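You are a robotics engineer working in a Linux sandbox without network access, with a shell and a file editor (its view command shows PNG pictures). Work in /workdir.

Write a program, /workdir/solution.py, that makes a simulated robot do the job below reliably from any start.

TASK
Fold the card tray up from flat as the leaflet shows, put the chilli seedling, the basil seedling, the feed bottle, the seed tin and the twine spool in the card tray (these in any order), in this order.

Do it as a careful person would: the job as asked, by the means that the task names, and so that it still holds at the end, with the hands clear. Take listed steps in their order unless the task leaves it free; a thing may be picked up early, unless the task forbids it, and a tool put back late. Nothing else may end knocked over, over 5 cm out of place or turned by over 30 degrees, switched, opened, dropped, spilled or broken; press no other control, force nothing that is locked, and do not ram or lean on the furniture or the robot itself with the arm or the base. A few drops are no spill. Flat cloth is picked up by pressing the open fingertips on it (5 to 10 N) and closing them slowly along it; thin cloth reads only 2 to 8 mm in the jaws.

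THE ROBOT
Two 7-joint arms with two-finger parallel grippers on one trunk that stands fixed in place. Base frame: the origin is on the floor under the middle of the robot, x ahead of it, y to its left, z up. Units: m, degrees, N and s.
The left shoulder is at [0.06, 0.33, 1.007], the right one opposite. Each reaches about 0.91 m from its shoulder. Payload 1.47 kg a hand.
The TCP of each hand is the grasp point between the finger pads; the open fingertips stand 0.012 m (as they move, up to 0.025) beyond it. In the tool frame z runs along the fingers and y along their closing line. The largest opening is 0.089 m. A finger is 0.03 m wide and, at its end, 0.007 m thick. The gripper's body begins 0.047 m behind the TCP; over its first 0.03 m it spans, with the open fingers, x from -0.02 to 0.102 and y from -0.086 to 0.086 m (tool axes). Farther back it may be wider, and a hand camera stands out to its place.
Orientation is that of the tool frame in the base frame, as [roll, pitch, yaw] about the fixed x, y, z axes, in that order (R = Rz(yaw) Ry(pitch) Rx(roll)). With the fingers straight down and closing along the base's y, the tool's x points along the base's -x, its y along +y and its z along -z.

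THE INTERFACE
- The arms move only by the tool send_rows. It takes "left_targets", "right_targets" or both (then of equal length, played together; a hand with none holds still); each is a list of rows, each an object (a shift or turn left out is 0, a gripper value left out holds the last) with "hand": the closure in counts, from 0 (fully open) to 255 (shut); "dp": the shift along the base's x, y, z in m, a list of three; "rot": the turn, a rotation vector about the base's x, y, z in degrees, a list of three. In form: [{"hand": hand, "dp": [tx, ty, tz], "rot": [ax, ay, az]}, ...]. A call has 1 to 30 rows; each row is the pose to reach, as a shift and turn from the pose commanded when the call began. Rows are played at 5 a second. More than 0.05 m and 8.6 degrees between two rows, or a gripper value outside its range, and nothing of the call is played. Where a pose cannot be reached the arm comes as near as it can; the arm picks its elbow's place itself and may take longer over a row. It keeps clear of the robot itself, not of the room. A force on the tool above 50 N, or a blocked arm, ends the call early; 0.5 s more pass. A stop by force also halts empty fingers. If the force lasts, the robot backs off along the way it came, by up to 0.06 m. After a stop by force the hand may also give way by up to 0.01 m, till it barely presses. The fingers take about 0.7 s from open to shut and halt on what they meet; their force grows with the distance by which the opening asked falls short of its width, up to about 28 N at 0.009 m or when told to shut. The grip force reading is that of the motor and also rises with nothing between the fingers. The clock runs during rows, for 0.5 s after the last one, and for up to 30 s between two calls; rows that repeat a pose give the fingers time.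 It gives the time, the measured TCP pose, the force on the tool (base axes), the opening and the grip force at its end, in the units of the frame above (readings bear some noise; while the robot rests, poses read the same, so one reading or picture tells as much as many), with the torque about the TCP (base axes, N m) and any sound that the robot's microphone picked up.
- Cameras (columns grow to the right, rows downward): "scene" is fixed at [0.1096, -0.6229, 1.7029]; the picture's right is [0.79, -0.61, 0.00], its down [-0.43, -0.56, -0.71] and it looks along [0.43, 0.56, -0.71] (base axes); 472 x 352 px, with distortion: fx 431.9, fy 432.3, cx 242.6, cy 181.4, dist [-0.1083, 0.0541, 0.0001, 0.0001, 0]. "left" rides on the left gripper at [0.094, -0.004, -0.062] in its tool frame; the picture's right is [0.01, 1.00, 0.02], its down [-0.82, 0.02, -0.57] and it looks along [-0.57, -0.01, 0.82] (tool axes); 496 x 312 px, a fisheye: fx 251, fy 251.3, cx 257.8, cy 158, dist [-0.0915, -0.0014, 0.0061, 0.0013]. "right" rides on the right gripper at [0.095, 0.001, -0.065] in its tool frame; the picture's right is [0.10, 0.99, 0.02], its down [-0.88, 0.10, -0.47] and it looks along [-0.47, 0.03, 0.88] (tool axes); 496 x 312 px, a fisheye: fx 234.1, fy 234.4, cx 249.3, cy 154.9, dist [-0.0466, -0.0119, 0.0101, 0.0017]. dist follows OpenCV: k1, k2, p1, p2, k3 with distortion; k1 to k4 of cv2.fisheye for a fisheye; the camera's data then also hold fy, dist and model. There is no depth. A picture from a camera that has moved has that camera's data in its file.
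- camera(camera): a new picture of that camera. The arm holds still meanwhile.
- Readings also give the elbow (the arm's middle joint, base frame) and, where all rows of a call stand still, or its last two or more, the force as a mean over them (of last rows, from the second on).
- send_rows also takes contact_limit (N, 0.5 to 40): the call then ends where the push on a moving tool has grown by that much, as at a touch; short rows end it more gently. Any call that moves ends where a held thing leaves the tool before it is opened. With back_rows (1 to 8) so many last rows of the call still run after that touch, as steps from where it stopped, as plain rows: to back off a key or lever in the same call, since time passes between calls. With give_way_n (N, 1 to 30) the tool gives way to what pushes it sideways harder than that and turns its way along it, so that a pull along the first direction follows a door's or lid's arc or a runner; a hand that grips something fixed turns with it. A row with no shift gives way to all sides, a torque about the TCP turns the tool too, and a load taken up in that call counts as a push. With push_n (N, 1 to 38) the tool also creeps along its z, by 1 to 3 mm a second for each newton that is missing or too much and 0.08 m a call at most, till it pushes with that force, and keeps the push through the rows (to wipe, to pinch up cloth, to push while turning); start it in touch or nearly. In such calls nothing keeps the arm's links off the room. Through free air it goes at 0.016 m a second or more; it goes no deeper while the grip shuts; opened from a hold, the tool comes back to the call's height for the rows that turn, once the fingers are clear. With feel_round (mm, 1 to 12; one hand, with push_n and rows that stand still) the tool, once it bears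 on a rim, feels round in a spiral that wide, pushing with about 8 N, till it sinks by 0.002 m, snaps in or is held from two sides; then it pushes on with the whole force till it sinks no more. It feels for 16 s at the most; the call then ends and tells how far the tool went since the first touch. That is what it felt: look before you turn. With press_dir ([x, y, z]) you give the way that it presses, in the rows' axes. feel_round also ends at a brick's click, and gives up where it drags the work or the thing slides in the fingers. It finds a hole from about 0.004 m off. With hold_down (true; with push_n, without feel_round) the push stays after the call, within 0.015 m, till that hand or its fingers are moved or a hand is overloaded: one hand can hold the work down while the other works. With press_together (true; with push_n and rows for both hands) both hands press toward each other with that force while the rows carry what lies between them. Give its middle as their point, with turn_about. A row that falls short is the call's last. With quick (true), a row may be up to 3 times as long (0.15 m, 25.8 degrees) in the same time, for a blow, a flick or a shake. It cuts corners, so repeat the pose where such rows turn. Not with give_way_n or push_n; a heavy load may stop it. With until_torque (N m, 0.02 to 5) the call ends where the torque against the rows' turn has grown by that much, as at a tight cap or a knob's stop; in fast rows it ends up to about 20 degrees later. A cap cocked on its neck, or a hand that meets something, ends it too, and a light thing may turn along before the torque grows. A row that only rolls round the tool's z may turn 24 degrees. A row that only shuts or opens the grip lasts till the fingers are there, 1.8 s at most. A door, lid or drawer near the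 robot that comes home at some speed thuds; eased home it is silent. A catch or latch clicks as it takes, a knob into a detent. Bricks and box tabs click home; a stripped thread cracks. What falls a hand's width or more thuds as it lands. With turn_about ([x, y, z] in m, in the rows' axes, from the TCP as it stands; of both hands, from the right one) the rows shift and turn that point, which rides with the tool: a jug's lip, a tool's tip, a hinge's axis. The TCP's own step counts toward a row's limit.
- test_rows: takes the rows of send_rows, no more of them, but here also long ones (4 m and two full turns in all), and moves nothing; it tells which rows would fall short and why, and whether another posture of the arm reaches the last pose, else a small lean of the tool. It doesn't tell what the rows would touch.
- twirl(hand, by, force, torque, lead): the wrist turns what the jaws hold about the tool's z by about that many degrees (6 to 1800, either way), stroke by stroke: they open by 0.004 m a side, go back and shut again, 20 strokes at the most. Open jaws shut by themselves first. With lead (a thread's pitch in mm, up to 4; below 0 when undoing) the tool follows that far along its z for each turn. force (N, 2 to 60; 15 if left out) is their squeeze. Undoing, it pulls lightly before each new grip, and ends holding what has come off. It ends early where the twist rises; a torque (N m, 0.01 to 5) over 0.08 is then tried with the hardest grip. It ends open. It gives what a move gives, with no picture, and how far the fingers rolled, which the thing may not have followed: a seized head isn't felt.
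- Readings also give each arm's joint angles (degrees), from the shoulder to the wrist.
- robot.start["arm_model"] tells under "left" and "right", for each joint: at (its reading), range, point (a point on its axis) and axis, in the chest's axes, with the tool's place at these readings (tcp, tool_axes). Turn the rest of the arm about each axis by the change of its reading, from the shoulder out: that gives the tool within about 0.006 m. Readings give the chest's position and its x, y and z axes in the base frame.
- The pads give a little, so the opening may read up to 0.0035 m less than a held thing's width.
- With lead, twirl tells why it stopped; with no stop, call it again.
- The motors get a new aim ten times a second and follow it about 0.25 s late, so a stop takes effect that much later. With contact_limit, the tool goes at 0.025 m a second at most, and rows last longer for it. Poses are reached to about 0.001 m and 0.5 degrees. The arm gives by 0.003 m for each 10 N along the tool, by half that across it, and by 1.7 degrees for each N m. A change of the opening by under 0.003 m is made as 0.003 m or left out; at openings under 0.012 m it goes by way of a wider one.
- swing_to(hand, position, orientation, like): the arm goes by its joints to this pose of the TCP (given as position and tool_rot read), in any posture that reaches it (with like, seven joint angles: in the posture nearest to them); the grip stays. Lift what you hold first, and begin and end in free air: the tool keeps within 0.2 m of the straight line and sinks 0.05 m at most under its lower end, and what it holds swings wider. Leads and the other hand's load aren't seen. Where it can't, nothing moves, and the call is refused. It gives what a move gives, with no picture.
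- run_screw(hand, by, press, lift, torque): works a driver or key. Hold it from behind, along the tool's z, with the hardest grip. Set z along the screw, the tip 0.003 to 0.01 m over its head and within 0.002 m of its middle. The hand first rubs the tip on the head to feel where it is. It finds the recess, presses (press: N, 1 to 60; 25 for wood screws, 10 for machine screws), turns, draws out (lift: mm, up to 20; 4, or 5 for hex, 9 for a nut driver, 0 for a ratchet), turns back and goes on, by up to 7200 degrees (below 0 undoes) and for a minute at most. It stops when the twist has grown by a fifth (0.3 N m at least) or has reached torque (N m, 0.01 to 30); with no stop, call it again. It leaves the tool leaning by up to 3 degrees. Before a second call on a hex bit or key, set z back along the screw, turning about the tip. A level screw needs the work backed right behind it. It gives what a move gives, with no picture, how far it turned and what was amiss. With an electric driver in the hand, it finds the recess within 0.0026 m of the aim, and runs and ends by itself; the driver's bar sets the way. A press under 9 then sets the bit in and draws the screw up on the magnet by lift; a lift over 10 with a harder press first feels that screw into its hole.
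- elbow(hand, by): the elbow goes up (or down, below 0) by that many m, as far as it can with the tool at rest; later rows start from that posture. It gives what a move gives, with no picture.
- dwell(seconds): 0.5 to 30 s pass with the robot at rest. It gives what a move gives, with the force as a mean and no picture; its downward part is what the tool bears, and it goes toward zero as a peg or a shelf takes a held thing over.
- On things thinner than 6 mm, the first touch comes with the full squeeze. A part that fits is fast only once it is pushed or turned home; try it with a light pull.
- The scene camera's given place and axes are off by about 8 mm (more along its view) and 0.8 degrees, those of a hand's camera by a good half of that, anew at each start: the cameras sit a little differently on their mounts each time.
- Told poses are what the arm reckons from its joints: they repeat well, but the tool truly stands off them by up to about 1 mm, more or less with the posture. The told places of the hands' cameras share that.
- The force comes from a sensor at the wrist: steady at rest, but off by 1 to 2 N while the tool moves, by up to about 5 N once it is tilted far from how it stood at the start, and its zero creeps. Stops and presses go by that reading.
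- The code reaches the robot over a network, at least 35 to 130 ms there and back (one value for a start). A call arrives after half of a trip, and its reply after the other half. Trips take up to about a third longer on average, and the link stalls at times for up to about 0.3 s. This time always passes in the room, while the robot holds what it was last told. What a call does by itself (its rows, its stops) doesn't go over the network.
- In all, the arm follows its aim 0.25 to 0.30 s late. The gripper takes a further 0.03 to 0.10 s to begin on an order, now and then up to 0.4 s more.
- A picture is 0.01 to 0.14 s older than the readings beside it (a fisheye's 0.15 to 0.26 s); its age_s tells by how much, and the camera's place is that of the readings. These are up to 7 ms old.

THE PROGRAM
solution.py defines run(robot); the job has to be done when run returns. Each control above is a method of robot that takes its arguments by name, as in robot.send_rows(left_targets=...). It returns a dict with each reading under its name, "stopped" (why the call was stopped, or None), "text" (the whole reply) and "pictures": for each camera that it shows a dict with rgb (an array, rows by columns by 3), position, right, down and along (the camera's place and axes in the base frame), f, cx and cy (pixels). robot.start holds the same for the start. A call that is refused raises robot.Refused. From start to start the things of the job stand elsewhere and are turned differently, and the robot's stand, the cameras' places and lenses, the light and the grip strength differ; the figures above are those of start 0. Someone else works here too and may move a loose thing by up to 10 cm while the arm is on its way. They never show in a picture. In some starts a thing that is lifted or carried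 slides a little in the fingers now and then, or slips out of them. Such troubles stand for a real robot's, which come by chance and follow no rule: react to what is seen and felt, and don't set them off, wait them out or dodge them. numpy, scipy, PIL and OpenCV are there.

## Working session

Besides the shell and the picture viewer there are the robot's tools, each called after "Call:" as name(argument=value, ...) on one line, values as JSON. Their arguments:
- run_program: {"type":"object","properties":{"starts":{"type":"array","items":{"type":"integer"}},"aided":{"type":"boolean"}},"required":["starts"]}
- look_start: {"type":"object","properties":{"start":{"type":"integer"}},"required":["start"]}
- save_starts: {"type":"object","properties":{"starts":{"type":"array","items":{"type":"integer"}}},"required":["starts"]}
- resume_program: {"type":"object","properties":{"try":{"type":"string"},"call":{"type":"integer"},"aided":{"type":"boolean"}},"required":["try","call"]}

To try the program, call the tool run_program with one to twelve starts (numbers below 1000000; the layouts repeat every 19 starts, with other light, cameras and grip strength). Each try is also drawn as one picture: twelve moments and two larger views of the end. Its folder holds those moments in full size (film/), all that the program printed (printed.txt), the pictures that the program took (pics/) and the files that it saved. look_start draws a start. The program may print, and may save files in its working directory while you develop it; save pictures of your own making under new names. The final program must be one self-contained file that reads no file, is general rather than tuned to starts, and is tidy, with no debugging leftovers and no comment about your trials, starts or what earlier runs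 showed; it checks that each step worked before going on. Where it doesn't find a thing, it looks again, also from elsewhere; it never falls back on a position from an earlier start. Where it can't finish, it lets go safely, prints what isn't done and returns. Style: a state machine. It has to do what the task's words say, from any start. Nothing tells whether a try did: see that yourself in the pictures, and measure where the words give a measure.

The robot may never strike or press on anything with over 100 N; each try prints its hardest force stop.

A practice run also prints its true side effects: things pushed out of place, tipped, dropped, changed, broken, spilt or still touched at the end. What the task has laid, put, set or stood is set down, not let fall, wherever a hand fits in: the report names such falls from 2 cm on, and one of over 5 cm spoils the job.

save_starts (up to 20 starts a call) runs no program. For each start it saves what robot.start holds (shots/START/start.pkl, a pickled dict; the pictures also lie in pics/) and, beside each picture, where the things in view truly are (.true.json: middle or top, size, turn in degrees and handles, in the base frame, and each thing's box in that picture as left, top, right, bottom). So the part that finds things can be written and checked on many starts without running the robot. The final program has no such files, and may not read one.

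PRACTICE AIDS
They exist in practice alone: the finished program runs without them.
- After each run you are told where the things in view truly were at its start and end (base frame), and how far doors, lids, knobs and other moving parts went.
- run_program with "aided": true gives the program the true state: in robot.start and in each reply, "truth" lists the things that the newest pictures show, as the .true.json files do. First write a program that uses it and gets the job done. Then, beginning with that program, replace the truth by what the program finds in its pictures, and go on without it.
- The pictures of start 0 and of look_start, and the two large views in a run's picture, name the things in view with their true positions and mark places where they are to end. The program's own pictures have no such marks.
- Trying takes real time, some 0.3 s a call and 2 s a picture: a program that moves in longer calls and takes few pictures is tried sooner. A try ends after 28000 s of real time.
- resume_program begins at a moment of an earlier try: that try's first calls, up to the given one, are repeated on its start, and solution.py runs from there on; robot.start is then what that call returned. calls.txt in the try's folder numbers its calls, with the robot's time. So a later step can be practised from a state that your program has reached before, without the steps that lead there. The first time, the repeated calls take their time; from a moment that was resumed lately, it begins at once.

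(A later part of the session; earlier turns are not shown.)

Call:
run_program(starts=[193,197,199,201,202,203,204,205,206,207], aided=true)

```text
start 193: the program ran to its end; ended at 1296 s after 652 calls; force stops 0; side effects: order basil was dropped, not set down; order feed was dropped, not set down; basil seedling was let fall 10 cm into its place; feed bottle was let fall 8 cm into its place; picture: runs/071_start193/film.png
truly, at the start (base frame, m): card tray middle [0.437, 0.192, 0.748], turned -134.0 degrees; chilli seedling middle [0.375, -0.056, 0.795], turned -22.0 degrees; card tray inside top [0.44, 0.189, 0.749], turned -134.0 degrees; basil seedling middle [0.385, -0.135, 0.795], turned -145.0 degrees; feed bottle middle [0.53, -0.12, 0.793], turned -110.0 degrees; seed tin middle [0.439, -0.091, 0.776], turned -68.0 degrees; twine spool middle [0.454, -0.157, 0.78], turned 176.0 degrees; card tray front wall middle [0.371, 0.256, 0.748], turned to 0.0 degrees (shut 90.0, open 0.0); card tray back wall middle [0.503, 0.128, 0.748], turned to 0.0 degrees (shut 90.0, open 0.0); card tray right outer wall middle [0.34, 0.093, 0.748], turned to 0.0 degrees (shut 90.0, open 0.0); card tray left outer wall middle [0.533, 0.291, 0.748], turned to 0.0 degrees (shut 90.0, open 0.0); card tray right front ear middle [0.276, 0.156, 0.748], turned to 0.0 degrees (shut 90.0, open 0.0); card tray left front ear middle [0.467, 0.354, 0.748], turned to 0.0 degrees (shut 90.0, open 0.0); card tray right wall top middle [0.32, 0.071, 0.748], turned to 0.0 degrees (shut 90.0, open 0.0); card tray left wall top middle [0.554, 0.312, 0.748], turned to 0.0 degrees (shut 90.0, open 0.0); card tray right back ear middle [0.406, 0.03, 0.748], turned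 to 0.0 degrees (shut 90.0, open 0.0)
truly, at the end (base frame, m): card tray middle [0.432, 0.137, 0.748], turned -92.0 degrees; chilli seedling middle [0.467, 0.189, 0.79], turned -94.0 degrees; card tray inside top [0.436, 0.137, 0.749], turned -92.0 degrees; basil seedling middle [0.395, 0.094, 0.79], turned -149.0 degrees; feed bottle middle [0.459, 0.08, 0.81], turned -3.0 degrees; seed tin middle [0.463, 0.087, 0.771], turned 8.0 degrees; twine spool middle [0.4, 0.191, 0.775], turned 175.0 degrees; parts board middle [0.431, -0.117, 0.75], turned -108.0 degrees; card tray left wall top middle [0.435, 0.246, 0.801], turned to 88.3 degrees (shut 90.0, open 0.0); card tray right wall top middle [0.429, 0.028, 0.801], turned to 88.1 degrees (shut 90.0, open 0.0); card tray left outer wall middle [0.435, 0.249, 0.775], turned to 89.5 degrees (shut 90.0, open 0.0); card tray left inner wall middle [0.435, 0.242, 0.775], turned to 90.9 degrees (shut 90.0, open 0.0); card tray right outer wall middle [0.429, 0.025, 0.775], turned to 89.5 degrees (shut 90.0, open 0.0); seed cloth middle [0.634, -0.351, 0.771], its own corners [[0.535, -0.33, 0.76], [0.609, -0.359, 0.747], [0.727, -0.37, 0.747], [0.627, -0.311, 0.785]], 14% lying open; card tray right inner wall middle [0.429, 0.032, 0.775], turned to 91.1 degrees (shut 90.0, open 0.0); card tray front wall middle [0.366, 0.139, 0.775], turned to 89.4 degrees (shut 90.0, open 0.0)
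truly, parts that move: card tray front wall turns from 90 (shut) to 0 (open) degrees: 0 at the start, 0 to 159.7 on the way, 89.4 at the end; card tray back wall turns from 90 (shut) to 0 (open) degrees: 0 at the start, 0 to 159.1 on the way, 89.4 at the end; card tray right outer wall turns from 90 (shut) to 0 (open) degrees: 0 at the start, 0 to 90.5 on the way, 89.5 at the end; card tray left outer wall turns from 90 (shut) to 0 (open) degrees: 0 at the start, 0 to 89.6 on the way, 89.5 at the end; card tray right front ear turns from 90 (shut) to 0 (open) degrees: 0 at the start, -75 to 172 on the way, 89.6 at the end; card tray left front ear turns from 90 (shut) to 0 (open) degrees: 0 at the start, -75 to 172 on the way, 89.6 at the end; card tray right wall top turns from 90 (shut) to 0 (open) degrees: 0 at the start, 0 to 99.2 on the way, 88.1 at the end; card tray left wall top turns from 90 (shut) to 0 (open) degrees: 0 at the start, -0.1 to 98.5 on the way, 88.3 at the end

start 197: the program ran to its end; ended at 1775 s after 860 calls; force stops 0; side effects: order chilli was dropped, not set down; order seed was dropped, not set down; chilli seedling was let fall 12 cm into its place; seed tin was let fall 10 cm into its place; picture: runs/071_start197/film.png
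truly, at the start (base frame, m): card tray middle [0.442, 0.23, 0.747], turned -88.0 degrees; chilli seedling middle [0.377, -0.113, 0.79], turned 167.0 degrees; card tray inside top [0.446, 0.23, 0.749], turned -88.0 degrees; basil seedling middle [0.391, -0.175, 0.79], turned 105.0 degrees; feed bottle middle [0.537, -0.118, 0.793], turned -117.0 degrees; seed tin middle [0.449, -0.099, 0.775], turned 19.0 degrees; twine spool middle [0.484, -0.169, 0.777], turned 66.0 degrees; parts board middle [0.448, -0.139, 0.75], turned -94.0 degrees; card tray right inner wall middle [0.448, 0.024, 0.747], turned to 0.0 degrees (shut 90.0, open 0.0); card tray right wall top middle [0.447, 0.055, 0.747], turned to 0.0 degrees (shut 90.0, open 0.0); card tray front wall middle [0.347, 0.227, 0.747], turned to 0.0 degrees (shut 90.0, open 0.0); card tray right outer wall middle [0.446, 0.086, 0.747], turned to 0.0 degrees (shut 90.0, open 0.0); card tray back wall middle [0.537, 0.232, 0.747], turned to 0.0 degrees (shut 90.0, open 0.0); card tray right front ear middle [0.352, 0.085, 0.747], turned to 0.0 degrees (shut 90.0, open 0.0); seed cloth middle [0.64, -0.35, 0.77], its own corners [[0.541, -0.329, 0.76], [0.615, -0.358, 0.747], [0.732, -0.369, 0.747], [0.633, -0.309, 0.784]], 14% lying open; card tray right back ear middle [0.539, 0.09, 0.747], turned to 0.0 degrees (shut 90.0, open 0.0)
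truly, at the end (base frame, m): card tray middle [0.428, 0.096, 0.747], turned -89.0 degrees; chilli seedling middle [0.383, 0.048, 0.766], turned 4.0 degrees; card tray inside top [0.432, 0.096, 0.749], turned -89.0 degrees; basil seedling middle [0.463, 0.153, 0.785], turned 104.0 degrees; feed bottle middle [0.537, -0.118, 0.793], turned -117.0 degrees; seed tin middle [0.44, 0.014, 0.77], turned 19.0 degrees; twine spool middle [0.484, -0.167, 0.777], turned 57.0 degrees; parts board middle [0.448, -0.139, 0.75], turned -94.0 degrees; card tray right wall top middle [0.43, -0.017, 0.803], turned to 88.1 degrees (shut 90.0, open 0.0); card tray right outer wall middle [0.43, -0.02, 0.775], turned to 89.5 degrees (shut 90.0, open 0.0); card tray right inner wall middle [0.43, -0.013, 0.776], turned to 91.1 degrees (shut 90.0, open 0.0); card tray left wall top middle [0.427, 0.208, 0.803], turned to 87.1 degrees (shut 90.0, open 0.0); seed cloth middle [0.64, -0.35, 0.77], its own corners [[0.541, -0.329, 0.76], [0.615, -0.358, 0.747], [0.732, -0.369, 0.747], [0.633, -0.309, 0.784]], 14% lying open; card tray left outer wall middle [0.427, 0.212, 0.775], turned to 89.5 degrees (shut 90.0, open 0.0); card tray left inner wall middle [0.427, 0.205, 0.776], turned to 92.2 degrees (shut 90.0, open 0.0); card tray front wall middle [0.361, 0.095, 0.775], turned to 89.4 degrees (shut 90.0, open 0.0)
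truly, parts that move: card tray right inner wall turns from 90 (shut) to 0 (open) degrees: 0 at the start, -4.2 to 109 on the way, 91.1 at the end; card tray right wall top turns from 90 (shut) to 0 (open) degrees: 0 at the start, 0 to 99.3 on the way, 88.1 at the end; card tray front wall turns from 90 (shut) to 0 (open) degrees: 0 at the start, 0 to 160.1 on the way, 89.4 at the end; card tray right outer wall turns from 90 (shut) to 0 (open) degrees: 0 at the start, 0 to 90.5 on the way, 89.5 at the end; card tray back wall turns from 90 (shut) to 0 (open) degrees: 0 at the start, 0 to 158.9 on the way, 89.4 at the end; card tray right front ear turns from 90 (shut) to 0 (open) degrees: 0 at the start, -75.5 to 172 on the way, 89.6 at the end; card tray right back ear turns from 90 (shut) to 0 (open) degrees: 0 at the start, -71.8 to 168.7 on the way, 89.6 at the end; card tray left outer wall turns from 90 (shut) to 0 (open) degrees: 0 at the start, 0 to 89.9 on the way, 89.5 at the end

start 199: the program ran to its end; ended at 2086 s after 1041 calls; force stops 0; side effects: order chilli was dropped, not set down; chilli seedling was let fall 10 cm into its place; picture: runs/071_start199/film.png
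truly, at the start (base frame, m): card tray middle [0.573, 0.201, 0.745], turned -127.0 degrees; chilli seedling middle [0.494, -0.121, 0.789], turned 0.0 degrees; card tray inside top [0.577, 0.198, 0.746], turned -127.0 degrees; basil seedling middle [0.51, -0.191, 0.789], turned -95.0 degrees; feed bottle middle [0.622, -0.136, 0.79], turned 142.0 degrees; seed tin middle [0.551, -0.135, 0.773], turned -85.0 degrees; twine spool middle [0.582, -0.218, 0.775], turned -76.0 degrees; card tray front wall middle [0.492, 0.262, 0.745], turned to 0.0 degrees (shut 90.0, open 0.0); parts board middle [0.553, -0.166, 0.748], turned -98.0 degrees; card tray right front ear middle [0.405, 0.145, 0.745], turned to 0.0 degrees (shut 90.0, open 0.0); card tray right inner wall middle [0.448, 0.036, 0.745], turned to 0.0 degrees (shut 90.0, open 0.0); card tray left front ear middle [0.582, 0.378, 0.745], turned to 0.0 degrees (shut 90.0, open 0.0); card tray right outer wall middle [0.485, 0.085, 0.745], turned to 0.0 degrees (shut 90.0, open 0.0); card tray right wall top middle [0.466, 0.06, 0.745], turned to 0.0 degrees (shut 90.0, open 0.0); card tray right back ear middle [0.565, 0.024, 0.745], turned to 0.0 degrees (shut 90.0, open 0.0); card tray left outer wall middle [0.661, 0.316, 0.745], turned to 0.0 degrees (shut 90.0, open 0.0)
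truly, at the end (base frame, m): card tray middle [0.499, 0.085, 0.745], turned -104.0 degrees; chilli seedling middle [0.481, 0.075, 0.783], turned 8.0 degrees; card tray inside top [0.503, 0.083, 0.746], turned -104.0 degrees; basil seedling middle [0.555, 0.132, 0.783], turned -145.0 degrees; feed bottle middle [0.473, 0.153, 0.784], turned -176.0 degrees; seed tin middle [0.531, 0.025, 0.768], turned -112.0 degrees; twine spool middle [0.453, 0.042, 0.769], turned 7.0 degrees; parts board middle [0.553, -0.166, 0.748], turned -98.0 degrees; card tray right wall top middle [0.471, -0.026, 0.801], turned to 87.9 degrees (shut 90.0, open 0.0); card tray right outer wall middle [0.47, -0.029, 0.773], turned to 89.5 degrees (shut 90.0, open 0.0); card tray right inner wall middle [0.472, -0.022, 0.774], turned to 91.4 degrees (shut 90.0, open 0.0); card tray left wall top middle [0.526, 0.195, 0.801], turned to 88.4 degrees (shut 90.0, open 0.0); card tray left outer wall middle [0.527, 0.198, 0.773], turned to 89.5 degrees (shut 90.0, open 0.0); card tray left inner wall middle [0.525, 0.191, 0.774], turned to 90.9 degrees (shut 90.0, open 0.0); seed cloth middle [0.681, -0.402, 0.768], its own corners [[0.588, -0.364, 0.757], [0.655, -0.406, 0.744], [0.769, -0.437, 0.744], [0.682, -0.361, 0.782]], 14% lying open; card tray front wall middle [0.427, 0.102, 0.773], turned to 89.4 degrees (shut 90.0, open 0.0)
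truly, parts that move: card tray front wall turns from 90 (shut) to 0 (open) degrees: 0 at the start, 0 to 160.4 on the way, 89.4 at the end; card tray right front ear turns from 90 (shut) to 0 (open) degrees: 0 at the start, -76.3 to 172 on the way, 89.6 at the end; card tray right inner wall turns from 90 (shut) to 0 (open) degrees: 0 at the start, -5.2 to 109.3 on the way, 91.4 at the end; card tray left front ear turns from 90 (shut) to 0 (open) degrees: 0 at the start, -76.3 to 172 on the way, 89.6 at the end; card tray right outer wall turns from 90 (shut) to 0 (open) degrees: 0 at the start, 0 to 90.5 on the way, 89.5 at the end; card tray right wall top turns from 90 (shut) to 0 (open) degrees: 0 at the start, 0 to 99.6 on the way, 87.9 at the end; card tray right back ear turns from 90 (shut) to 0 (open) degrees: 0 at the start, -68.6 to 165.7 on the way, 89.6 at the end; card tray left outer wall turns from 90 (shut) to 0 (open) degrees: 0 at the start, 0 to 90.3 on the way, 89.5 at the end

start 201: the program ran to its end; ended at 2355 s after 1116 calls; force stops 0; side effects: none; picture: runs/071_start201/film.png
truly, at the start (base frame, m): card tray middle [0.545, 0.212, 0.737], turned -113.0 degrees; chilli seedling middle [0.473, -0.094, 0.779], turned -141.0 degrees; card tray inside top [0.548, 0.211, 0.738], turned -113.0 degrees; basil seedling middle [0.51, -0.156, 0.779], turned -69.0 degrees; feed bottle middle [0.621, -0.106, 0.784], turned 149.0 degrees; seed tin middle [0.547, -0.108, 0.763], turned -37.0 degrees; twine spool middle [0.6, -0.172, 0.768], turned 69.0 degrees; card tray front wall middle [0.46, 0.248, 0.737], turned to 0.0 degrees (shut 90.0, open 0.0); parts board middle [0.547, -0.13, 0.74], turned -91.0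 degrees; card tray left front ear middle [0.518, 0.381, 0.737], turned to 0.0 degrees (shut 90.0, open 0.0); card tray left outer wall middle [0.602, 0.347, 0.737], turned to 0.0 degrees (shut 90.0, open 0.0); card tray right front ear middle [0.405, 0.113, 0.737], turned to 0.0 degrees (shut 90.0, open 0.0); card tray right inner wall middle [0.465, 0.022, 0.737], turned to 0.0 degrees (shut 90.0, open 0.0); card tray left wall top middle [0.613, 0.375, 0.737], turned to 0.0 degrees (shut 90.0, open 0.0); card tray back wall middle [0.63, 0.177, 0.737], turned to 0.0 degrees (shut 90.0, open 0.0); card tray right outer wall middle [0.488, 0.077, 0.737], turned to 0.0 degrees (shut 90.0, open 0.0)
truly, at the end (base frame, m): card tray middle [0.495, 0.113, 0.737], turned -102.0 degrees; chilli seedling middle [0.466, 0.068, 0.755], turned -11.0 degrees; card tray inside top [0.499, 0.112, 0.738], turned -102.0 degrees; basil seedling middle [0.539, 0.166, 0.774], turned -136.0 degrees; feed bottle middle [0.512, 0.109, 0.779], turned 166.0 degrees; seed tin middle [0.515, 0.052, 0.758], turned -50.0 degrees; twine spool middle [0.475, 0.179, 0.762], turned 22.0 degrees; parts board middle [0.547, -0.13, 0.74], turned -91.0 degrees; card tray right wall top middle [0.47, -0.001, 0.79], turned to 91.4 degrees (shut 90.0, open 0.0); card tray right outer wall middle [0.469, -0.004, 0.764], turned to 89.5 degrees (shut 90.0, open 0.0); card tray right inner wall middle [0.471, 0.003, 0.764], turned to 87.8 degrees (shut 90.0, open 0.0); card tray left wall top middle [0.52, 0.227, 0.791], turned to 86.6 degrees (shut 90.0, open 0.0); card tray left outer wall middle [0.521, 0.23, 0.764], turned to 89.5 degrees (shut 90.0, open 0.0); card tray left inner wall middle [0.519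, 0.223, 0.764], turned to 92.6 degrees (shut 90.0, open 0.0); seed cloth middle [0.686, -0.38, 0.76], its own corners [[0.592, -0.344, 0.749], [0.66, -0.385, 0.736], [0.774, -0.414, 0.736], [0.686, -0.339, 0.774]], 14% lying open; card tray front wall middle [0.431, 0.127, 0.764], turned to 89.4 degrees (shut 90.0, open 0.0)
truly, parts that move: card tray front wall turns from 90 (shut) to 0 (open) degrees: 0 at the start, 0 to 158.6 on the way, 89.4 at the end; card tray left front ear turns from 90 (shut) to 0 (open) degrees: 0 at the start, -71.3 to 172 on the way, 89.6 at the end; card tray left outer wall turns from 90 (shut) to 0 (open) degrees: 0 at the start, 0 to 90.4 on the way, 89.5 at the end; card tray right front ear turns from 90 (shut) to 0 (open) degrees: 0 at the start, -71.3 to 171.7 on the way, 89.6 at the end; card tray right inner wall turns from 90 (shut) to 0 (open) degrees: 0 at the start, -5.2 to 109.4 on the way, 87.8 at the end; card tray left wall top turns from 90 (shut) to 0 (open) degrees: 0 at the start, -0.1 to 98.5 on the way, 86.6 at the end; card tray back wall turns from 90 (shut) to 0 (open) degrees: 0 at the start, 0 to 158.6 on the way, 89.4 at the end; card tray right outer wall turns from 90 (shut) to 0 (open) degrees: 0 at the start, 0 to 90.5 on the way, 89.5 at the end

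start 202: the program ran to its end; ended at 1768 s after 816 calls; force stops 0; side effects: order basil was dropped, not set down; order twine was dropped, not set down; basil seedling was let fall 12 cm into its place; twine spool was let fall 11 cm into its place; picture: runs/071_start202/film.png
truly, at the start (base frame, m): card tray middle [0.4, 0.183, 0.737], turned -86.0 degrees; chilli seedling middle [0.399, -0.122, 0.781], turned -23.0 degrees; card tray inside top [0.404, 0.183, 0.738], turned -86.0 degrees; basil seedling middle [0.451, -0.193, 0.781], turned -72.0 degrees; feed bottle middle [0.555, -0.071, 0.784], turned 19.0 degrees; seed tin middle [0.484, -0.112, 0.763], turned 102.0 degrees; twine spool middle [0.531, -0.174, 0.767], turned 93.0 degrees; parts board middle [0.487, -0.138, 0.74], turned -77.0 degrees; seed cloth middle [0.702, -0.318, 0.76], its own corners [[0.602, -0.309, 0.749], [0.679, -0.33, 0.736], [0.796, -0.326, 0.736], [0.691, -0.279, 0.774]], 14% lying open; card tray back wall middle [0.491, 0.189, 0.737], turned to 0.0 degrees (shut 90.0, open 0.0); card tray front wall middle [0.309, 0.177, 0.737], turned to 0.0 degrees (shut 90.0, open 0.0); card tray right outer wall middle [0.409, 0.038, 0.737], turned to 0.0 degrees (shut 90.0, open 0.0); card tray right back ear middle [0.499, 0.045, 0.737], turned to 0.0 degrees (shut 90.0, open 0.0); card tray right inner wall middle [0.413, -0.022, 0.737], turned to 0.0 degrees (shut 90.0, open 0.0); card tray right wall top middle [0.411, 0.007, 0.737], turned to 0.0 degrees (shut 90.0, open 0.0); card tray left outer wall middle [0.391, 0.329, 0.737], turned to 0.0 degrees (shut 90.0, open 0.0)
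truly, at the end (base frame, m): card tray middle [0.433, 0.112, 0.737], turned -87.0 degrees; chilli seedling middle [0.462, 0.177, 0.776], turned -26.0 degrees; card tray inside top [0.437, 0.112, 0.738], turned -87.0 degrees; basil seedling middle [0.421, 0.045, 0.756], turned -2.0 degrees; feed bottle middle [0.399, 0.168, 0.778], turned 22.0 degrees; seed tin middle [0.468, 0.055, 0.758], turned 105.0 degrees; twine spool middle [0.45, 0.133, 0.757], turned 163.0 degrees; parts board middle [0.487, -0.138, 0.74], turned -77.0 degrees; card tray right wall top middle [0.44, -0.004, 0.791], turned to 88.6 degrees (shut 90.0, open 0.0); card tray right outer wall middle [0.44, -0.007, 0.764], turned to 89.5 degrees (shut 90.0, open 0.0); card tray right inner wall middle [0.44, 0.0, 0.765], turned to 90.7 degrees (shut 90.0, open 0.0); card tray left wall top middle [0.427, 0.227, 0.791], turned to 88.8 degrees (shut 90.0, open 0.0); card tray left outer wall middle [0.426, 0.23, 0.764], turned to 89.5 degrees (shut 90.0, open 0.0); card tray left inner wall middle [0.427, 0.223, 0.765], turned to 90.4 degrees (shut 90.0, open 0.0); seed cloth middle [0.702, -0.318, 0.76], its own corners [[0.602, -0.309, 0.749], [0.679, -0.33, 0.736], [0.796, -0.326, 0.736], [0.691, -0.279, 0.774]], 14% lying open; card tray front wall middle [0.369, 0.108, 0.764], turned to 89.4 degrees (shut 90.0, open 0.0)
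truly, parts that move: card tray back wall turns from 90 (shut) to 0 (open) degrees: 0 at the start, 0 to 158.7 on the way, 89.4 at the end; card tray front wall turns from 90 (shut) to 0 (open) degrees: 0 at the start, 0 to 159.9 on the way, 89.4 at the end; card tray right outer wall turns from 90 (shut) to 0 (open) degrees: 0 at the start, 0 to 90.4 on the way, 89.5 at the end; card tray right back ear turns from 90 (shut) to 0 (open) degrees: 0 at the start, -71.1 to 168.1 on the way, 89.6 at the end; card tray right inner wall turns from 90 (shut) to 0 (open) degrees: 0 at the start, -3.8 to 109.5 on the way, 90.7 at the end; card tray right wall top turns from 90 (shut) to 0 (open) degrees: 0 at the start, 0 to 98.8 on the way, 88.6 at the end; card tray left outer wall turns from 90 (shut) to 0 (open) degrees: 0 at the start, 0 to 89.9 on the way, 89.5 at the end; card tray left back ear turns from 90 (shut) to 0 (open) degrees: 0 at the start, -71.1 to 172 on the way, 89.6 at the end

start 203: the program ran to its end; ended at 1404 s after 764 calls; force stops 0; side effects: order basil was dropped, not set down; basil seedling was let fall 10 cm into its place; picture: runs/071_start203/film.png
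truly, at the start (base frame, m): card tray middle [0.363, 0.24, 0.74], turned -112.0 degrees; chilli seedling middle [0.363, -0.068, 0.783], turned 40.0 degrees; card tray inside top [0.367, 0.238, 0.742], turned -112.0 degrees; basil seedling middle [0.4, -0.149, 0.783], turned 53.0 degrees; feed bottle middle [0.537, -0.066, 0.785], turned -114.0 degrees; seed tin middle [0.442, -0.082, 0.767], turned 41.0 degrees; twine spool middle [0.495, -0.152, 0.77], turned -29.0 degrees; parts board middle [0.448, -0.109, 0.743], turned -88.0 degrees; card tray back wall middle [0.454, 0.203, 0.74], turned to 0.0 degrees (shut 90.0, open 0.0); card tray front wall middle [0.273, 0.278, 0.74], turned to 0.0 degrees (shut 90.0, open 0.0); card tray left outer wall middle [0.418, 0.372, 0.74], turned to 0.0 degrees (shut 90.0, open 0.0); card tray right back ear middle [0.398, 0.072, 0.74], turned to 0.0 degrees (shut 90.0, open 0.0); card tray left wall top middle [0.43, 0.401, 0.74], turned to 0.0 degrees (shut 90.0, open 0.0); card tray left back ear middle [0.507, 0.335, 0.74], turned to 0.0 degrees (shut 90.0, open 0.0); card tray right inner wall middle [0.285, 0.051, 0.74], turned to 0.0 degrees (shut 90.0, open 0.0); card tray left front ear middle [0.328, 0.409, 0.74], turned to 0.0 degrees (shut 90.0, open 0.0)
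truly, at the end (base frame, m): card tray middle [0.419, 0.131, 0.74], turned -91.0 degrees; chilli seedling middle [0.458, 0.185, 0.778], turned 8.0 degrees; card tray inside top [0.423, 0.131, 0.742], turned -91.0 degrees; basil seedling middle [0.443, 0.097, 0.778], turned 63.0 degrees; feed bottle middle [0.419, 0.135, 0.78], turned -131.0 degrees; seed tin middle [0.381, 0.078, 0.762], turned -13.0 degrees; twine spool middle [0.383, 0.186, 0.765], turned -31.0 degrees; parts board middle [0.448, -0.109, 0.743], turned -88.0 degrees; card tray left wall top middle [0.421, 0.242, 0.796], turned to 87.8 degrees (shut 90.0, open 0.0); card tray right wall top middle [0.417, 0.019, 0.796], turned to 86.4 degrees (shut 90.0, open 0.0); card tray left outer wall middle [0.421, 0.246, 0.768], turned to 89.5 degrees (shut 90.0, open 0.0); card tray right outer wall middle [0.417, 0.016, 0.768], turned to 89.5 degrees (shut 90.0, open 0.0); card tray left inner wall middle [0.421, 0.239, 0.769], turned to 91.4 degrees (shut 90.0, open 0.0); seed cloth middle [0.645, -0.301, 0.763], its own corners [[0.544, -0.288, 0.753], [0.62, -0.312, 0.74], [0.738, -0.313, 0.74], [0.635, -0.262, 0.777]], 14% lying open; card tray right inner wall middle [0.417, 0.023, 0.769], turned to 92.9 degrees (shut 90.0, open 0.0); card tray front wall middle [0.349, 0.132, 0.768], turned to 89.4 degrees (shut 90.0, open 0.0)
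truly, parts that move: card tray back wall turns from 90 (shut) to 0 (open) degrees: 0 at the start, 0 to 159.6 on the way, 89.4 at the end; card tray front wall turns from 90 (shut) to 0 (open) degrees: 0 at the start, 0 to 160.2 on the way, 89.4 at the end; card tray left outer wall turns from 90 (shut) to 0 (open) degrees: 0 at the start, 0 to 89.9 on the way, 89.5 at the end; card tray right back ear turns from 90 (shut) to 0 (open) degrees: 0 at the start, -74 to 168.5 on the way, 89.6 at the end; card tray left wall top turns from 90 (shut) to 0 (open) degrees: 0 at the start, 0 to 98.5 on the way, 87.8 at the end; card tray left back ear turns from 90 (shut) to 0 (open) degrees: 0 at the start, -74 to 172 on the way, 89.6 at the end; card tray right inner wall turns from 90 (shut) to 0 (open) degrees: 0 at the start, -4.4 to 109.1 on the way, 92.9 at the end; card tray left front ear turns from 90 (shut) to 0 (open) degrees: 0 at the start, -76.1 to 172 on the way, 89.6 at the end

start 204: the program ran to its end; ended at 1348 s after 718 calls; force stops 0; side effects: none; picture: runs/071_start204/film.png
truly, at the start (base frame, m): card tray middle [0.404, 0.235, 0.74], turned -103.0 degrees; chilli seedling middle [0.385, -0.088, 0.787], turned -43.0 degrees; card tray inside top [0.408, 0.234, 0.742], turned -103.0 degrees; basil seedling middle [0.441, -0.162, 0.787], turned -120.0 degrees; feed bottle middle [0.536, -0.095, 0.786], turned 169.0 degrees; seed tin middle [0.472, -0.077, 0.767], turned -9.0 degrees; twine spool middle [0.522, -0.168, 0.77], turned -56.0 degrees; parts board middle [0.467, -0.125, 0.743], turned -91.0 degrees; card tray left outer wall middle [0.435, 0.373, 0.74], turned to 0.0 degrees (shut 90.0, open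 0.0); card tray left back ear middle [0.521, 0.352, 0.74], turned to 0.0 degrees (shut 90.0, open 0.0); card tray back wall middle [0.493, 0.215, 0.74], turned to 0.0 degrees (shut 90.0, open 0.0); card tray left wall top middle [0.441, 0.402, 0.74], turned to 0.0 degrees (shut 90.0, open 0.0); card tray right inner wall middle [0.361, 0.04, 0.74], turned to 0.0 degrees (shut 90.0, open 0.0); card tray left inner wall middle [0.448, 0.431, 0.74], turned to 0.0 degrees (shut 90.0, open 0.0); card tray left front ear middle [0.347, 0.39, 0.74], turned to 0.0 degrees (shut 90.0, open 0.0); card tray front wall middle [0.316, 0.255, 0.74], turned to 0.0 degrees (shut 90.0, open 0.0)
truly, at the end (base frame, m): card tray middle [0.433, 0.118, 0.74], turned -94.0 degrees; chilli seedling middle [0.468, 0.169, 0.782], turned -58.0 degrees; card tray inside top [0.437, 0.118, 0.742], turned -94.0 degrees; basil seedling middle [0.406, 0.174, 0.782], turned -114.0 degrees; feed bottle middle [0.435, 0.119, 0.781], turned -106.0 degrees; seed tin middle [0.459, 0.062, 0.762], turned -14.0 degrees; twine spool middle [0.399, 0.066, 0.765], turned -90.0 degrees; parts board middle [0.467, -0.125, 0.743], turned -91.0 degrees; card tray right wall top middle [0.426, 0.007, 0.794], turned to 88.7 degrees (shut 90.0, open 0.0); card tray right outer wall middle [0.426, 0.004, 0.767], turned to 89.5 degrees (shut 90.0, open 0.0); card tray right inner wall middle [0.426, 0.011, 0.768], turned to 90.5 degrees (shut 90.0, open 0.0); card tray left wall top middle [0.44, 0.229, 0.794], turned to 88.5 degrees (shut 90.0, open 0.0); card tray left outer wall middle [0.441, 0.232, 0.767], turned to 89.5 degrees (shut 90.0, open 0.0); seed cloth middle [0.636, -0.338, 0.763], its own corners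 [[0.537, -0.318, 0.753], [0.611, -0.347, 0.74], [0.728, -0.356, 0.74], [0.629, -0.298, 0.777]], 14% lying open; card tray left inner wall middle [0.44, 0.225, 0.768], turned to 90.7 degrees (shut 90.0, open 0.0); card tray back wall middle [0.497, 0.114, 0.767], turned to 89.4 degrees (shut 90.0, open 0.0)
truly, parts that move: card tray left outer wall turns from 90 (shut) to 0 (open) degrees: 0 at the start, 0 to 89.9 on the way, 89.5 at the end; card tray left back ear turns from 90 (shut) to 0 (open) degrees: 0 at the start, -71.7 to 172 on the way, 89.6 at the end; card tray back wall turns from 90 (shut) to 0 (open) degrees: 0 at the start, 0 to 158.7 on the way, 89.4 at the end; card tray left wall top turns from 90 (shut) to 0 (open) degrees: 0 at the start, -0.1 to 98.5 on the way, 88.5 at the end; card tray right inner wall turns from 90 (shut) to 0 (open) degrees: 0 at the start, -3.8 to 109.2 on the way, 90.5 at the end; card tray left inner wall turns from 90 (shut) to 0 (open) degrees: 0 at the start, -4.8 to 107.1 on the way, 90.7 at the end; card tray left front ear turns from 90 (shut) to 0 (open) degrees: 0 at the start, -75.6 to 172 on the way, 89.6 at the end; card tray front wall turns from 90 (shut) to 0 (open) degrees: 0 at the start, 0 to 159.9 on the way, 89.4 at the end

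start 205: the program ran to its end; ended at 1951 s after 908 calls; force stops 0; side effects: order feed was dropped, not set down; feed bottle was let fall 19 cm into its place; picture: runs/071_start205/film.png
truly, at the start (base frame, m): card tray middle [0.555, 0.192, 0.74], turned -114.0 degrees; chilli seedling middle [0.434, -0.116, 0.782], turned 19.0 degrees; card tray inside top [0.559, 0.19, 0.741], turned -114.0 degrees; basil seedling middle [0.478, -0.186, 0.782], turned -71.0 degrees; feed bottle middle [0.568, -0.1, 0.783], turned 58.0 degrees; seed tin middle [0.515, -0.099, 0.766], turned -48.0 degrees; twine spool middle [0.539, -0.162, 0.769], turned -153.0 degrees; parts board middle [0.501, -0.139, 0.742], turned -86.0 degrees; card tray right front ear middle [0.412, 0.112, 0.74], turned to 0.0 degrees (shut 90.0, open 0.0); card tray front wall middle [0.464, 0.232, 0.74], turned to 0.0 degrees (shut 90.0, open 0.0); card tray right outer wall middle [0.502, 0.073, 0.74], turned to 0.0 degrees (shut 90.0, open 0.0); card tray right wall top middle [0.489, 0.045, 0.74], turned to 0.0 degrees (shut 90.0, open 0.0); card tray right inner wall middle [0.477, 0.018, 0.74], turned to 0.0 degrees (shut 90.0, open 0.0); card tray left front ear middle [0.518, 0.351, 0.74], turned to 0.0 degrees (shut 90.0, open 0.0); card tray right back ear middle [0.591, 0.032, 0.74], turned to 0.0 degrees (shut 90.0, open 0.0); card tray back wall middle [0.646, 0.151, 0.74], turned to 0.0 degrees (shut 90.0, open 0.0)
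truly, at the end (base frame, m): card tray middle [0.486, 0.122, 0.74], turned -107.0 degrees; chilli seedling middle [0.534, 0.157, 0.777], turned 56.0 degrees; card tray inside top [0.49, 0.121, 0.741], turned -107.0 degrees; basil seedling middle [0.517, 0.064, 0.758], turned -17.0 degrees; feed bottle middle [0.468, 0.123, 0.757], turned 5.0 degrees; seed tin middle [0.434, 0.089, 0.761], turned -34.0 degrees; twine spool middle [0.462, 0.179, 0.764], turned 171.0 degrees; parts board middle [0.501, -0.139, 0.742], turned -86.0 degrees; card tray right wall top middle [0.457, 0.027, 0.794], turned to 88.3 degrees (shut 90.0, open 0.0); card tray right outer wall middle [0.456, 0.024, 0.767], turned to 89.5 degrees (shut 90.0, open 0.0); card tray right inner wall middle [0.458, 0.031, 0.768], turned to 90.9 degrees (shut 90.0, open 0.0); card tray left wall top middle [0.514, 0.217, 0.794], turned to 87.2 degrees (shut 90.0, open 0.0); card tray left outer wall middle [0.515, 0.22, 0.767], turned to 89.5 degrees (shut 90.0, open 0.0); card tray left inner wall middle [0.513, 0.213, 0.768], turned to 92.0 degrees (shut 90.0, open 0.0); seed cloth middle [0.63, -0.407, 0.762], its own corners [[0.539, -0.362, 0.752], [0.603, -0.409, 0.739], [0.715, -0.448, 0.739], [0.633, -0.366, 0.776]], 14% lying open; card tray front wall middle [0.416, 0.143, 0.767], turned to 89.4 degrees (shut 90.0, open 0.0)
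truly, parts that move: card tray right front ear turns from 90 (shut) to 0 (open) degrees: 0 at the start, -72.1 to 169.1 on the way, 89.6 at the end; card tray front wall turns from 90 (shut) to 0 (open) degrees: 0 at the start, 0 to 159 on the way, 89.4 at the end; card tray right outer wall turns from 90 (shut) to 0 (open) degrees: 0 at the start, 0 to 90.5 on the way, 89.5 at the end; card tray right wall top turns from 90 (shut) to 0 (open) degrees: 0 at the start, 0 to 99.5 on the way, 88.3 at the end; card tray right inner wall turns from 90 (shut) to 0 (open) degrees: 0 at the start, -3.3 to 109.8 on the way, 90.9 at the end; card tray left front ear turns from 90 (shut) to 0 (open) degrees: 0 at the start, -72.1 to 172 on the way, 89.6 at the end; card tray right back ear turns from 90 (shut) to 0 (open) degrees: 0 at the start, -72.5 to 168.6 on the way, 89.6 at the end; card tray back wall turns from 90 (shut) to 0 (open) degrees: 0 at the start, 0 to 159.1 on the way, 89.4 at the end

start 206: the program ran to its end; ended at 1380 s after 659 calls; force stops 0; side effects: order basil was dropped, not set down; basil seedling was let fall 12 cm into its place; picture: runs/071_start206/film.png
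truly, at the start (base frame, m): card tray middle [0.466, 0.203, 0.731], turned -103.0 degrees; chilli seedling middle [0.361, -0.097, 0.773], turned -74.0 degrees; card tray inside top [0.47, 0.202, 0.733], turned -103.0 degrees; basil seedling middle [0.378, -0.192, 0.773], turned -31.0 degrees; feed bottle middle [0.517, -0.126, 0.775], turned -171.0 degrees; seed tin middle [0.433, -0.112, 0.757], turned -39.0 degrees; twine spool middle [0.466, -0.192, 0.762], turned 137.0 degrees; seed cloth middle [0.603, -0.394, 0.754], its own corners [[0.508, -0.359, 0.744], [0.577, -0.399, 0.731], [0.692, -0.426, 0.731], [0.602, -0.353, 0.768]], 14% lying open; card tray left back ear middle [0.584, 0.303, 0.731], turned to 0.0 degrees (shut 90.0, open 0.0); parts board middle [0.432, -0.151, 0.734], turned -98.0 degrees; card tray back wall middle [0.557, 0.181, 0.731], turned to 0.0 degrees (shut 90.0, open 0.0); card tray left outer wall middle [0.495, 0.327, 0.731], turned to 0.0 degrees (shut 90.0, open 0.0); card tray left wall top middle [0.503, 0.357, 0.731], turned to 0.0 degrees (shut 90.0, open 0.0); card tray left inner wall middle [0.51, 0.387, 0.731], turned to 0.0 degrees (shut 90.0, open 0.0); card tray left front ear middle [0.406, 0.345, 0.731], turned to 0.0 degrees (shut 90.0, open 0.0); leaflet middle [0.83, 0.077, 0.863], turned -94.0 degrees
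truly, at the end (base frame, m): card tray middle [0.433, 0.088, 0.731], turned -104.0 degrees; chilli seedling middle [0.476, 0.125, 0.768], turned -53.0 degrees; card tray inside top [0.437, 0.087, 0.733], turned -104.0 degrees; basil seedling middle [0.359, -0.215, 0.754], turned -25.0 degrees; feed bottle middle [0.517, -0.126, 0.775], turned -171.0 degrees; seed tin middle [0.433, -0.112, 0.757], turned -39.0 degrees; twine spool middle [0.466, -0.192, 0.762], turned 137.0 degrees; parts board middle [0.432, -0.151, 0.734], turned -98.0 degrees; card tray right wall top middle [0.41, -0.006, 0.787], turned to 88.8 degrees (shut 90.0, open 0.0); card tray right outer wall middle [0.409, -0.009, 0.76], turned to 89.5 degrees (shut 90.0, open 0.0); card tray right inner wall middle [0.411, -0.002, 0.76], turned to 90.5 degrees (shut 90.0, open 0.0); seed cloth middle [0.603, -0.394, 0.754], its own corners [[0.508, -0.359, 0.744], [0.577, -0.399, 0.731], [0.692, -0.426, 0.731], [0.602, -0.353, 0.768]], 14% lying open; card tray left wall top middle [0.456, 0.181, 0.787], turned to 88.8 degrees (shut 90.0, open 0.0); card tray left outer wall middle [0.457, 0.184, 0.76], turned to 89.5 degrees (shut 90.0, open 0.0); card tray left inner wall middle [0.455, 0.177, 0.76], turned to 90.5 degrees (shut 90.0, open 0.0); card tray back wall middle [0.496, 0.072, 0.759], turned to 89.4 degrees (shut 90.0, open 0.0)
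truly, parts that move: card tray left back ear turns from 90 (shut) to 0 (open) degrees: 0 at the start, -73.1 to 172 on the way, 89.6 at the end; card tray back wall turns from 90 (shut) to 0 (open) degrees: 0 at the start, 0 to 159.4 on the way, 89.4 at the end; card tray left outer wall turns from 90 (shut) to 0 (open) degrees: 0 at the start, 0 to 90.5 on the way, 89.5 at the end; card tray left wall top turns from 90 (shut) to 0 (open) degrees: 0 at the start, 0 to 99.4 on the way, 88.8 at the end; card tray left inner wall turns from 90 (shut) to 0 (open) degrees: 0 at the start, -4.1 to 107.7 on the way, 90.5 at the end; card tray left front ear turns from 90 (shut) to 0 (open) degrees: 0 at the start, -76.8 to 172 on the way, 89.6 at the end; card tray front wall turns from 90 (shut) to 0 (open) degrees: 0 at the start, 0 to 160.5 on the way, 89.4 at the end; card tray right outer wall turns from 90 (shut) to 0 (open) degrees: 0 at the start, 0 to 90.5 on the way, 89.5 at the end

start 207: the program ran to its end; ended at 1566 s after 774 calls; force stops 0; side effects: order twine was dropped, not set down; twine spool was let fall 10 cm into its place; picture: runs/071_start207/film.png
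truly, at the start (base frame, m): card tray middle [0.577, 0.19, 0.738], turned -74.0 degrees; chilli seedling middle [0.51, -0.128, 0.783], turned -158.0 degrees; card tray inside top [0.581, 0.191, 0.74], turned -74.0 degrees; basil seedling middle [0.564, -0.2, 0.783], turned 11.0 degrees; feed bottle middle [0.688, -0.089, 0.781], turned -15.0 degrees; seed tin middle [0.588, -0.119, 0.765], turned 14.0 degrees; twine spool middle [0.647, -0.173, 0.767], turned 157.0 degrees; card tray left front ear middle [0.441, 0.305, 0.738], turned to 0.0 degrees (shut 90.0, open 0.0); card tray left outer wall middle [0.537, 0.33, 0.738], turned to 0.0 degrees (shut 90.0, open 0.0); card tray front wall middle [0.48, 0.163, 0.738], turned to 0.0 degrees (shut 90.0, open 0.0); card tray left wall top middle [0.528, 0.359, 0.738], turned to 0.0 degrees (shut 90.0, open 0.0); card tray left inner wall middle [0.52, 0.388, 0.738], turned to 0.0 degrees (shut 90.0, open 0.0); parts board middle [0.604, -0.147, 0.74], turned -80.0 degrees; card tray left back ear middle [0.631, 0.359, 0.738], turned to 0.0 degrees (shut 90.0, open 0.0); card tray right front ear middle [0.522, 0.021, 0.738], turned to 0.0 degrees (shut 90.0, open 0.0); card tray back wall middle [0.673, 0.218, 0.738], turned to 0.0 degrees (shut 90.0, open 0.0)
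truly, at the end (base frame, m): card tray middle [0.474, 0.066, 0.738], turned -74.0 degrees; chilli seedling middle [0.418, 0.11, 0.778], turned -72.0 degrees; card tray inside top [0.478, 0.067, 0.74], turned -74.0 degrees; basil seedling middle [0.496, 0.133, 0.778], turned 33.0 degrees; feed bottle middle [0.473, 0.069, 0.777], turned 92.0 degrees; seed tin middle [0.53, 0.021, 0.761], turned 30.0 degrees; twine spool middle [0.488, -0.009, 0.759], turned -164.0 degrees; card tray right wall top middle [0.506, -0.045, 0.792], turned to 89.0 degrees (shut 90.0, open 0.0); card tray right outer wall middle [0.507, -0.048, 0.765], turned to 89.5 degrees (shut 90.0, open 0.0); card tray right inner wall middle [0.505, -0.041, 0.766], turned to 90.2 degrees (shut 90.0, open 0.0); parts board middle [0.604, -0.147, 0.74], turned -80.0 degrees; card tray front wall middle [0.403, 0.045, 0.765], turned to 89.4 degrees (shut 90.0, open 0.0); card tray left wall top middle [0.442, 0.176, 0.792], turned to 89.5 degrees (shut 90.0, open 0.0); card tray left outer wall middle [0.441, 0.18, 0.765], turned to 89.5 degrees (shut 90.0, open 0.0); card tray left inner wall middle [0.443, 0.173, 0.766], turned to 89.8 degrees (shut 90.0, open 0.0); card tray back wall middle [0.545, 0.086, 0.765], turned to 89.4 degrees (shut 90.0, open 0.0)
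truly, parts that move: card tray left front ear turns from 90 (shut) to 0 (open) degrees: 0 at the start, -75.4 to 172 on the way, 89.6 at the end; card tray left outer wall turns from 90 (shut) to 0 (open) degrees: 0 at the start, 0 to 90.5 on the way, 89.5 at the end; card tray front wall turns from 90 (shut) to 0 (open) degrees: 0 at the start, 0 to 160 on the way, 89.4 at the end; card tray left wall top turns from 90 (shut) to 0 (open) degrees: 0 at the start, 0 to 99 on the way, 89.5 at the end; card tray left inner wall turns from 90 (shut) to 0 (open) degrees: 0 at the start, -4.6 to 107 on the way, 89.8 at the end; card tray left back ear turns from 90 (shut) to 0 (open) degrees: 0 at the start, -73.2 to 172 on the way, 89.6 at the end; card tray right front ear turns from 90 (shut) to 0 (open) degrees: 0 at the start, -75.4 to 170.6 on the way, 89.6 at the end; card tray back wall turns from 90 (shut) to 0 (open) degrees: 0 at the start, 0 to 159.3 on the way, 89.4 at the end
```

```bash
cd /workdir; dev/drops 071
```

```text
== runs/071_start193
 1 DROP seedling [('chilli', [35, 52, 44], 0), ('basil ', [-35, -45, 44], 0)]
 1 DROP feed bottle [('feed b', [30, -57, 64], 89)]
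 1     _fin(self,s); log('END',[(n[:6],(self.tray.local(TR[n]['centre'])*1e3).round().tolist(),TR[n].get('tilt')) for n in ITEMS if TR[n].get('tilt',0)>5
 1     print("Not done: " * (standing < kind.count) + f"{kind.name}: {standing} of {kind.count} seen standing in the tray.")
 1 TypeError: can't multiply sequence by non-int of type 'numpy.bool'
== runs/071_start197
 1 DROP seedling [('chilli', [-45, -48, 20], 90), ('basil ', [-42, -271, 44], 0)]
 1 While picking a thing up: the seed tin is not in the jaws
 1 DROP seed tin [('chilli', [-45, -48, 20], 90), ('seed t', [12, -86, 24], 0)]
 1 While putting a thing in the tray: the right arm does not reach far enough
 3 While putting a thing in the tray: something is in the way of the twine spool
 3 While putting a thing in the tray: there is no room in the tray for the twine spool
 1 Gave up while putting a thing in the tray.
 1     _fin(self,s); log('END',[(n[:6],(self.tray.local(TR[n]['centre'])*1e3).round().tolist(),TR[n].get('tilt')) for n in ITEMS if TR[n].get('tilt',0)>5
 1     print("Not done: " * (standing < kind.count) + f"{kind.name}: {standing} of {kind.count} seen standing in the tray.")
 1 TypeError: can't multiply sequence by non-int of type 'numpy.bool'
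== runs/071_start199
 1 DROP seedling [('chilli', [-18, -16, 40], 0), ('basil ', [41, 58, 40], 0)]
 1 While picking a thing up: the feed bottle is not in the jaws
 1 [745] 1511s stand_up(3,)
 1 DROP feed bottle [('feed b', [-32, -289, 16], 90)]
 1 [924] 1879s stand_up(3,)
 1 While putting a thing in the tray: the right arm does not reach far enough
 1     _fin(self,s); log('END',[(n[:6],(self.tray.local(TR[n]['centre'])*1e3).round().tolist(),TR[n].get('tilt')) for n in ITEMS if TR[n].get('tilt',0)>5
 1     print("Not done: " * (standing < kind.count) + f"{kind.name}: {standing} of {kind.count} seen standing in the tray.")
 1 TypeError: can't multiply sequence by non-int of type 'numpy.bool'
== runs/071_start201
 1 DROP seedling [('chilli', [-20, -47, 20], 90), ('basil ', [74, -259, 44], 0)]
 1 While picking a thing up: the twine spool is not in the jaws
 1 DROP twine spool [('chilli', [-19, -48, 20], 90), ('twine ', [63, -151, 28], 18)]
 1 While putting a thing in the tray: the right arm does not reach far enough
 2 While putting a thing in the tray: something is in the way of the twine spool
 1 Not done: seedling: 1 of 2 seen standing in the tray.
 1 END [('chilli', [-19, -51, 20], 90)]
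== runs/071_start202
 1 DROP seedling [('chilli', [30, 59, 41], 0), ('basil ', [-18, -67, 21], 90)]
 1 DROP twine spool [('basil ', [-16, -66, 21], 90), ('twine ', [18, 20, 22], 90)]
 1     _fin(self,s); log('END',[(n[:6],(self.tray.local(TR[n]['centre'])*1e3).round().tolist(),TR[n].get('tilt')) for n in ITEMS if TR[n].get('tilt',0)>5
 1     print("Not done: " * (standing < kind.count) + f"{kind.name}: {standing} of {kind.count} seen standing in the tray.")
 1 TypeError: can't multiply sequence by non-int of type 'numpy.bool'
== runs/071_start203
 1 DROP seedling [('chilli', [-53, -200, 44], 0), ('basil ', [24, -34, 39], 0)]
 1 DROP seed tin [('seed t', [13, -189, 28], 0)]
 1     _fin(self,s); log('END',[(n[:6],(self.tray.local(TR[n]['centre'])*1e3).round().tolist(),TR[n].get('tilt')) for n in ITEMS if TR[n].get('tilt',0)>5
 1     print("Not done: " * (standing < kind.count) + f"{kind.name}: {standing} of {kind.count} seen standing in the tray.")
 1 TypeError: can't multiply sequence by non-int of type 'numpy.bool'
== runs/071_start204
 1 DROP twine spool [('twine ', [93, -251, 32], 0)]
 1 END []
== runs/071_start205
 1 DROP seedling [('chilli', [18, -243, 43], 0), ('basil ', [56, -82, 92], 25)]
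 1 While putting a thing in the tray: something is in the way of the twine spool
 1 While putting a thing in the tray: something is in the way of the feed bottle
 1 DROP feed bottle [('basil ', [47, -46, 19], 90), ('feed b', [-17, -4, 18], 90)]
 1 Not done: feed bottle: 0 of 1 seen standing in the tray.
 1 Not done: seedling: 1 of 2 seen standing in the tray.
 1 END [('basil ', [46, -46, 19], 90), ('feed b', [-18, -3, 18], 90)]
== runs/071_start206
 1 DROP seedling [('chilli', [33, 47, 38], 0), ('basil ', [1, -315, 24], 90)]
 1 [569] 1150s stand_up(1,)
 1 While standing a toppled thing up: something is in the way of the seedling
 1 [580] 1180s stand_up(1,)
 1 While standing a toppled thing up: something is in the way of the seedling
 1 [590] 1208s stand_up(1,)
 1 While standing a toppled thing up: something is in the way of the seedling
 1 [600] 1236s stand_up(1,)
 1 While standing a toppled thing up: something is in the way of the seedling
 1 [610] 1264s stand_up(1,)
 1 While standing a toppled thing up: something is in the way of the seedling
 1 [620] 1292s stand_up(1,)
 1 While standing a toppled thing up: something is in the way of the seedling
 1 [630] 1321s stand_up(1,)
 1 While standing a toppled thing up: something is in the way of the seedling
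 1 [640] 1349s stand_up(1,)
 1 While standing a toppled thing up: something is in the way of the seedling
 1 Gave up while standing a toppled thing up.
 1 Not done: seed tin: 0 of 1 seen standing in the tray.
 1 Not done: feed bottle: 0 of 1 seen standing in the tray.
 1 Not done: seedling: 1 of 2 seen standing in the tray.
 1 Not done: twine spool: 0 of 1 seen standing in the tray.
 1 END [('basil ', [2, -311, 24], 90), ('feed b', [133, -186, 45], 0), ('seed t', [48, -193, 27], 0), ('twine ', [100, -263, 32], 0)]
== runs/071_start207
 1 DROP seedling [('chilli', [-21, -166, 47], 0), ('basil ', [41, 58, 42], 0)]
 1 DROP twine spool [('twine ', [-7, -75, 23], 90)]
 1 Not done: twine spool: 0 of 1 seen standing in the tray.
 1 END [('twine ', [-7, -75, 23], 90)]
```

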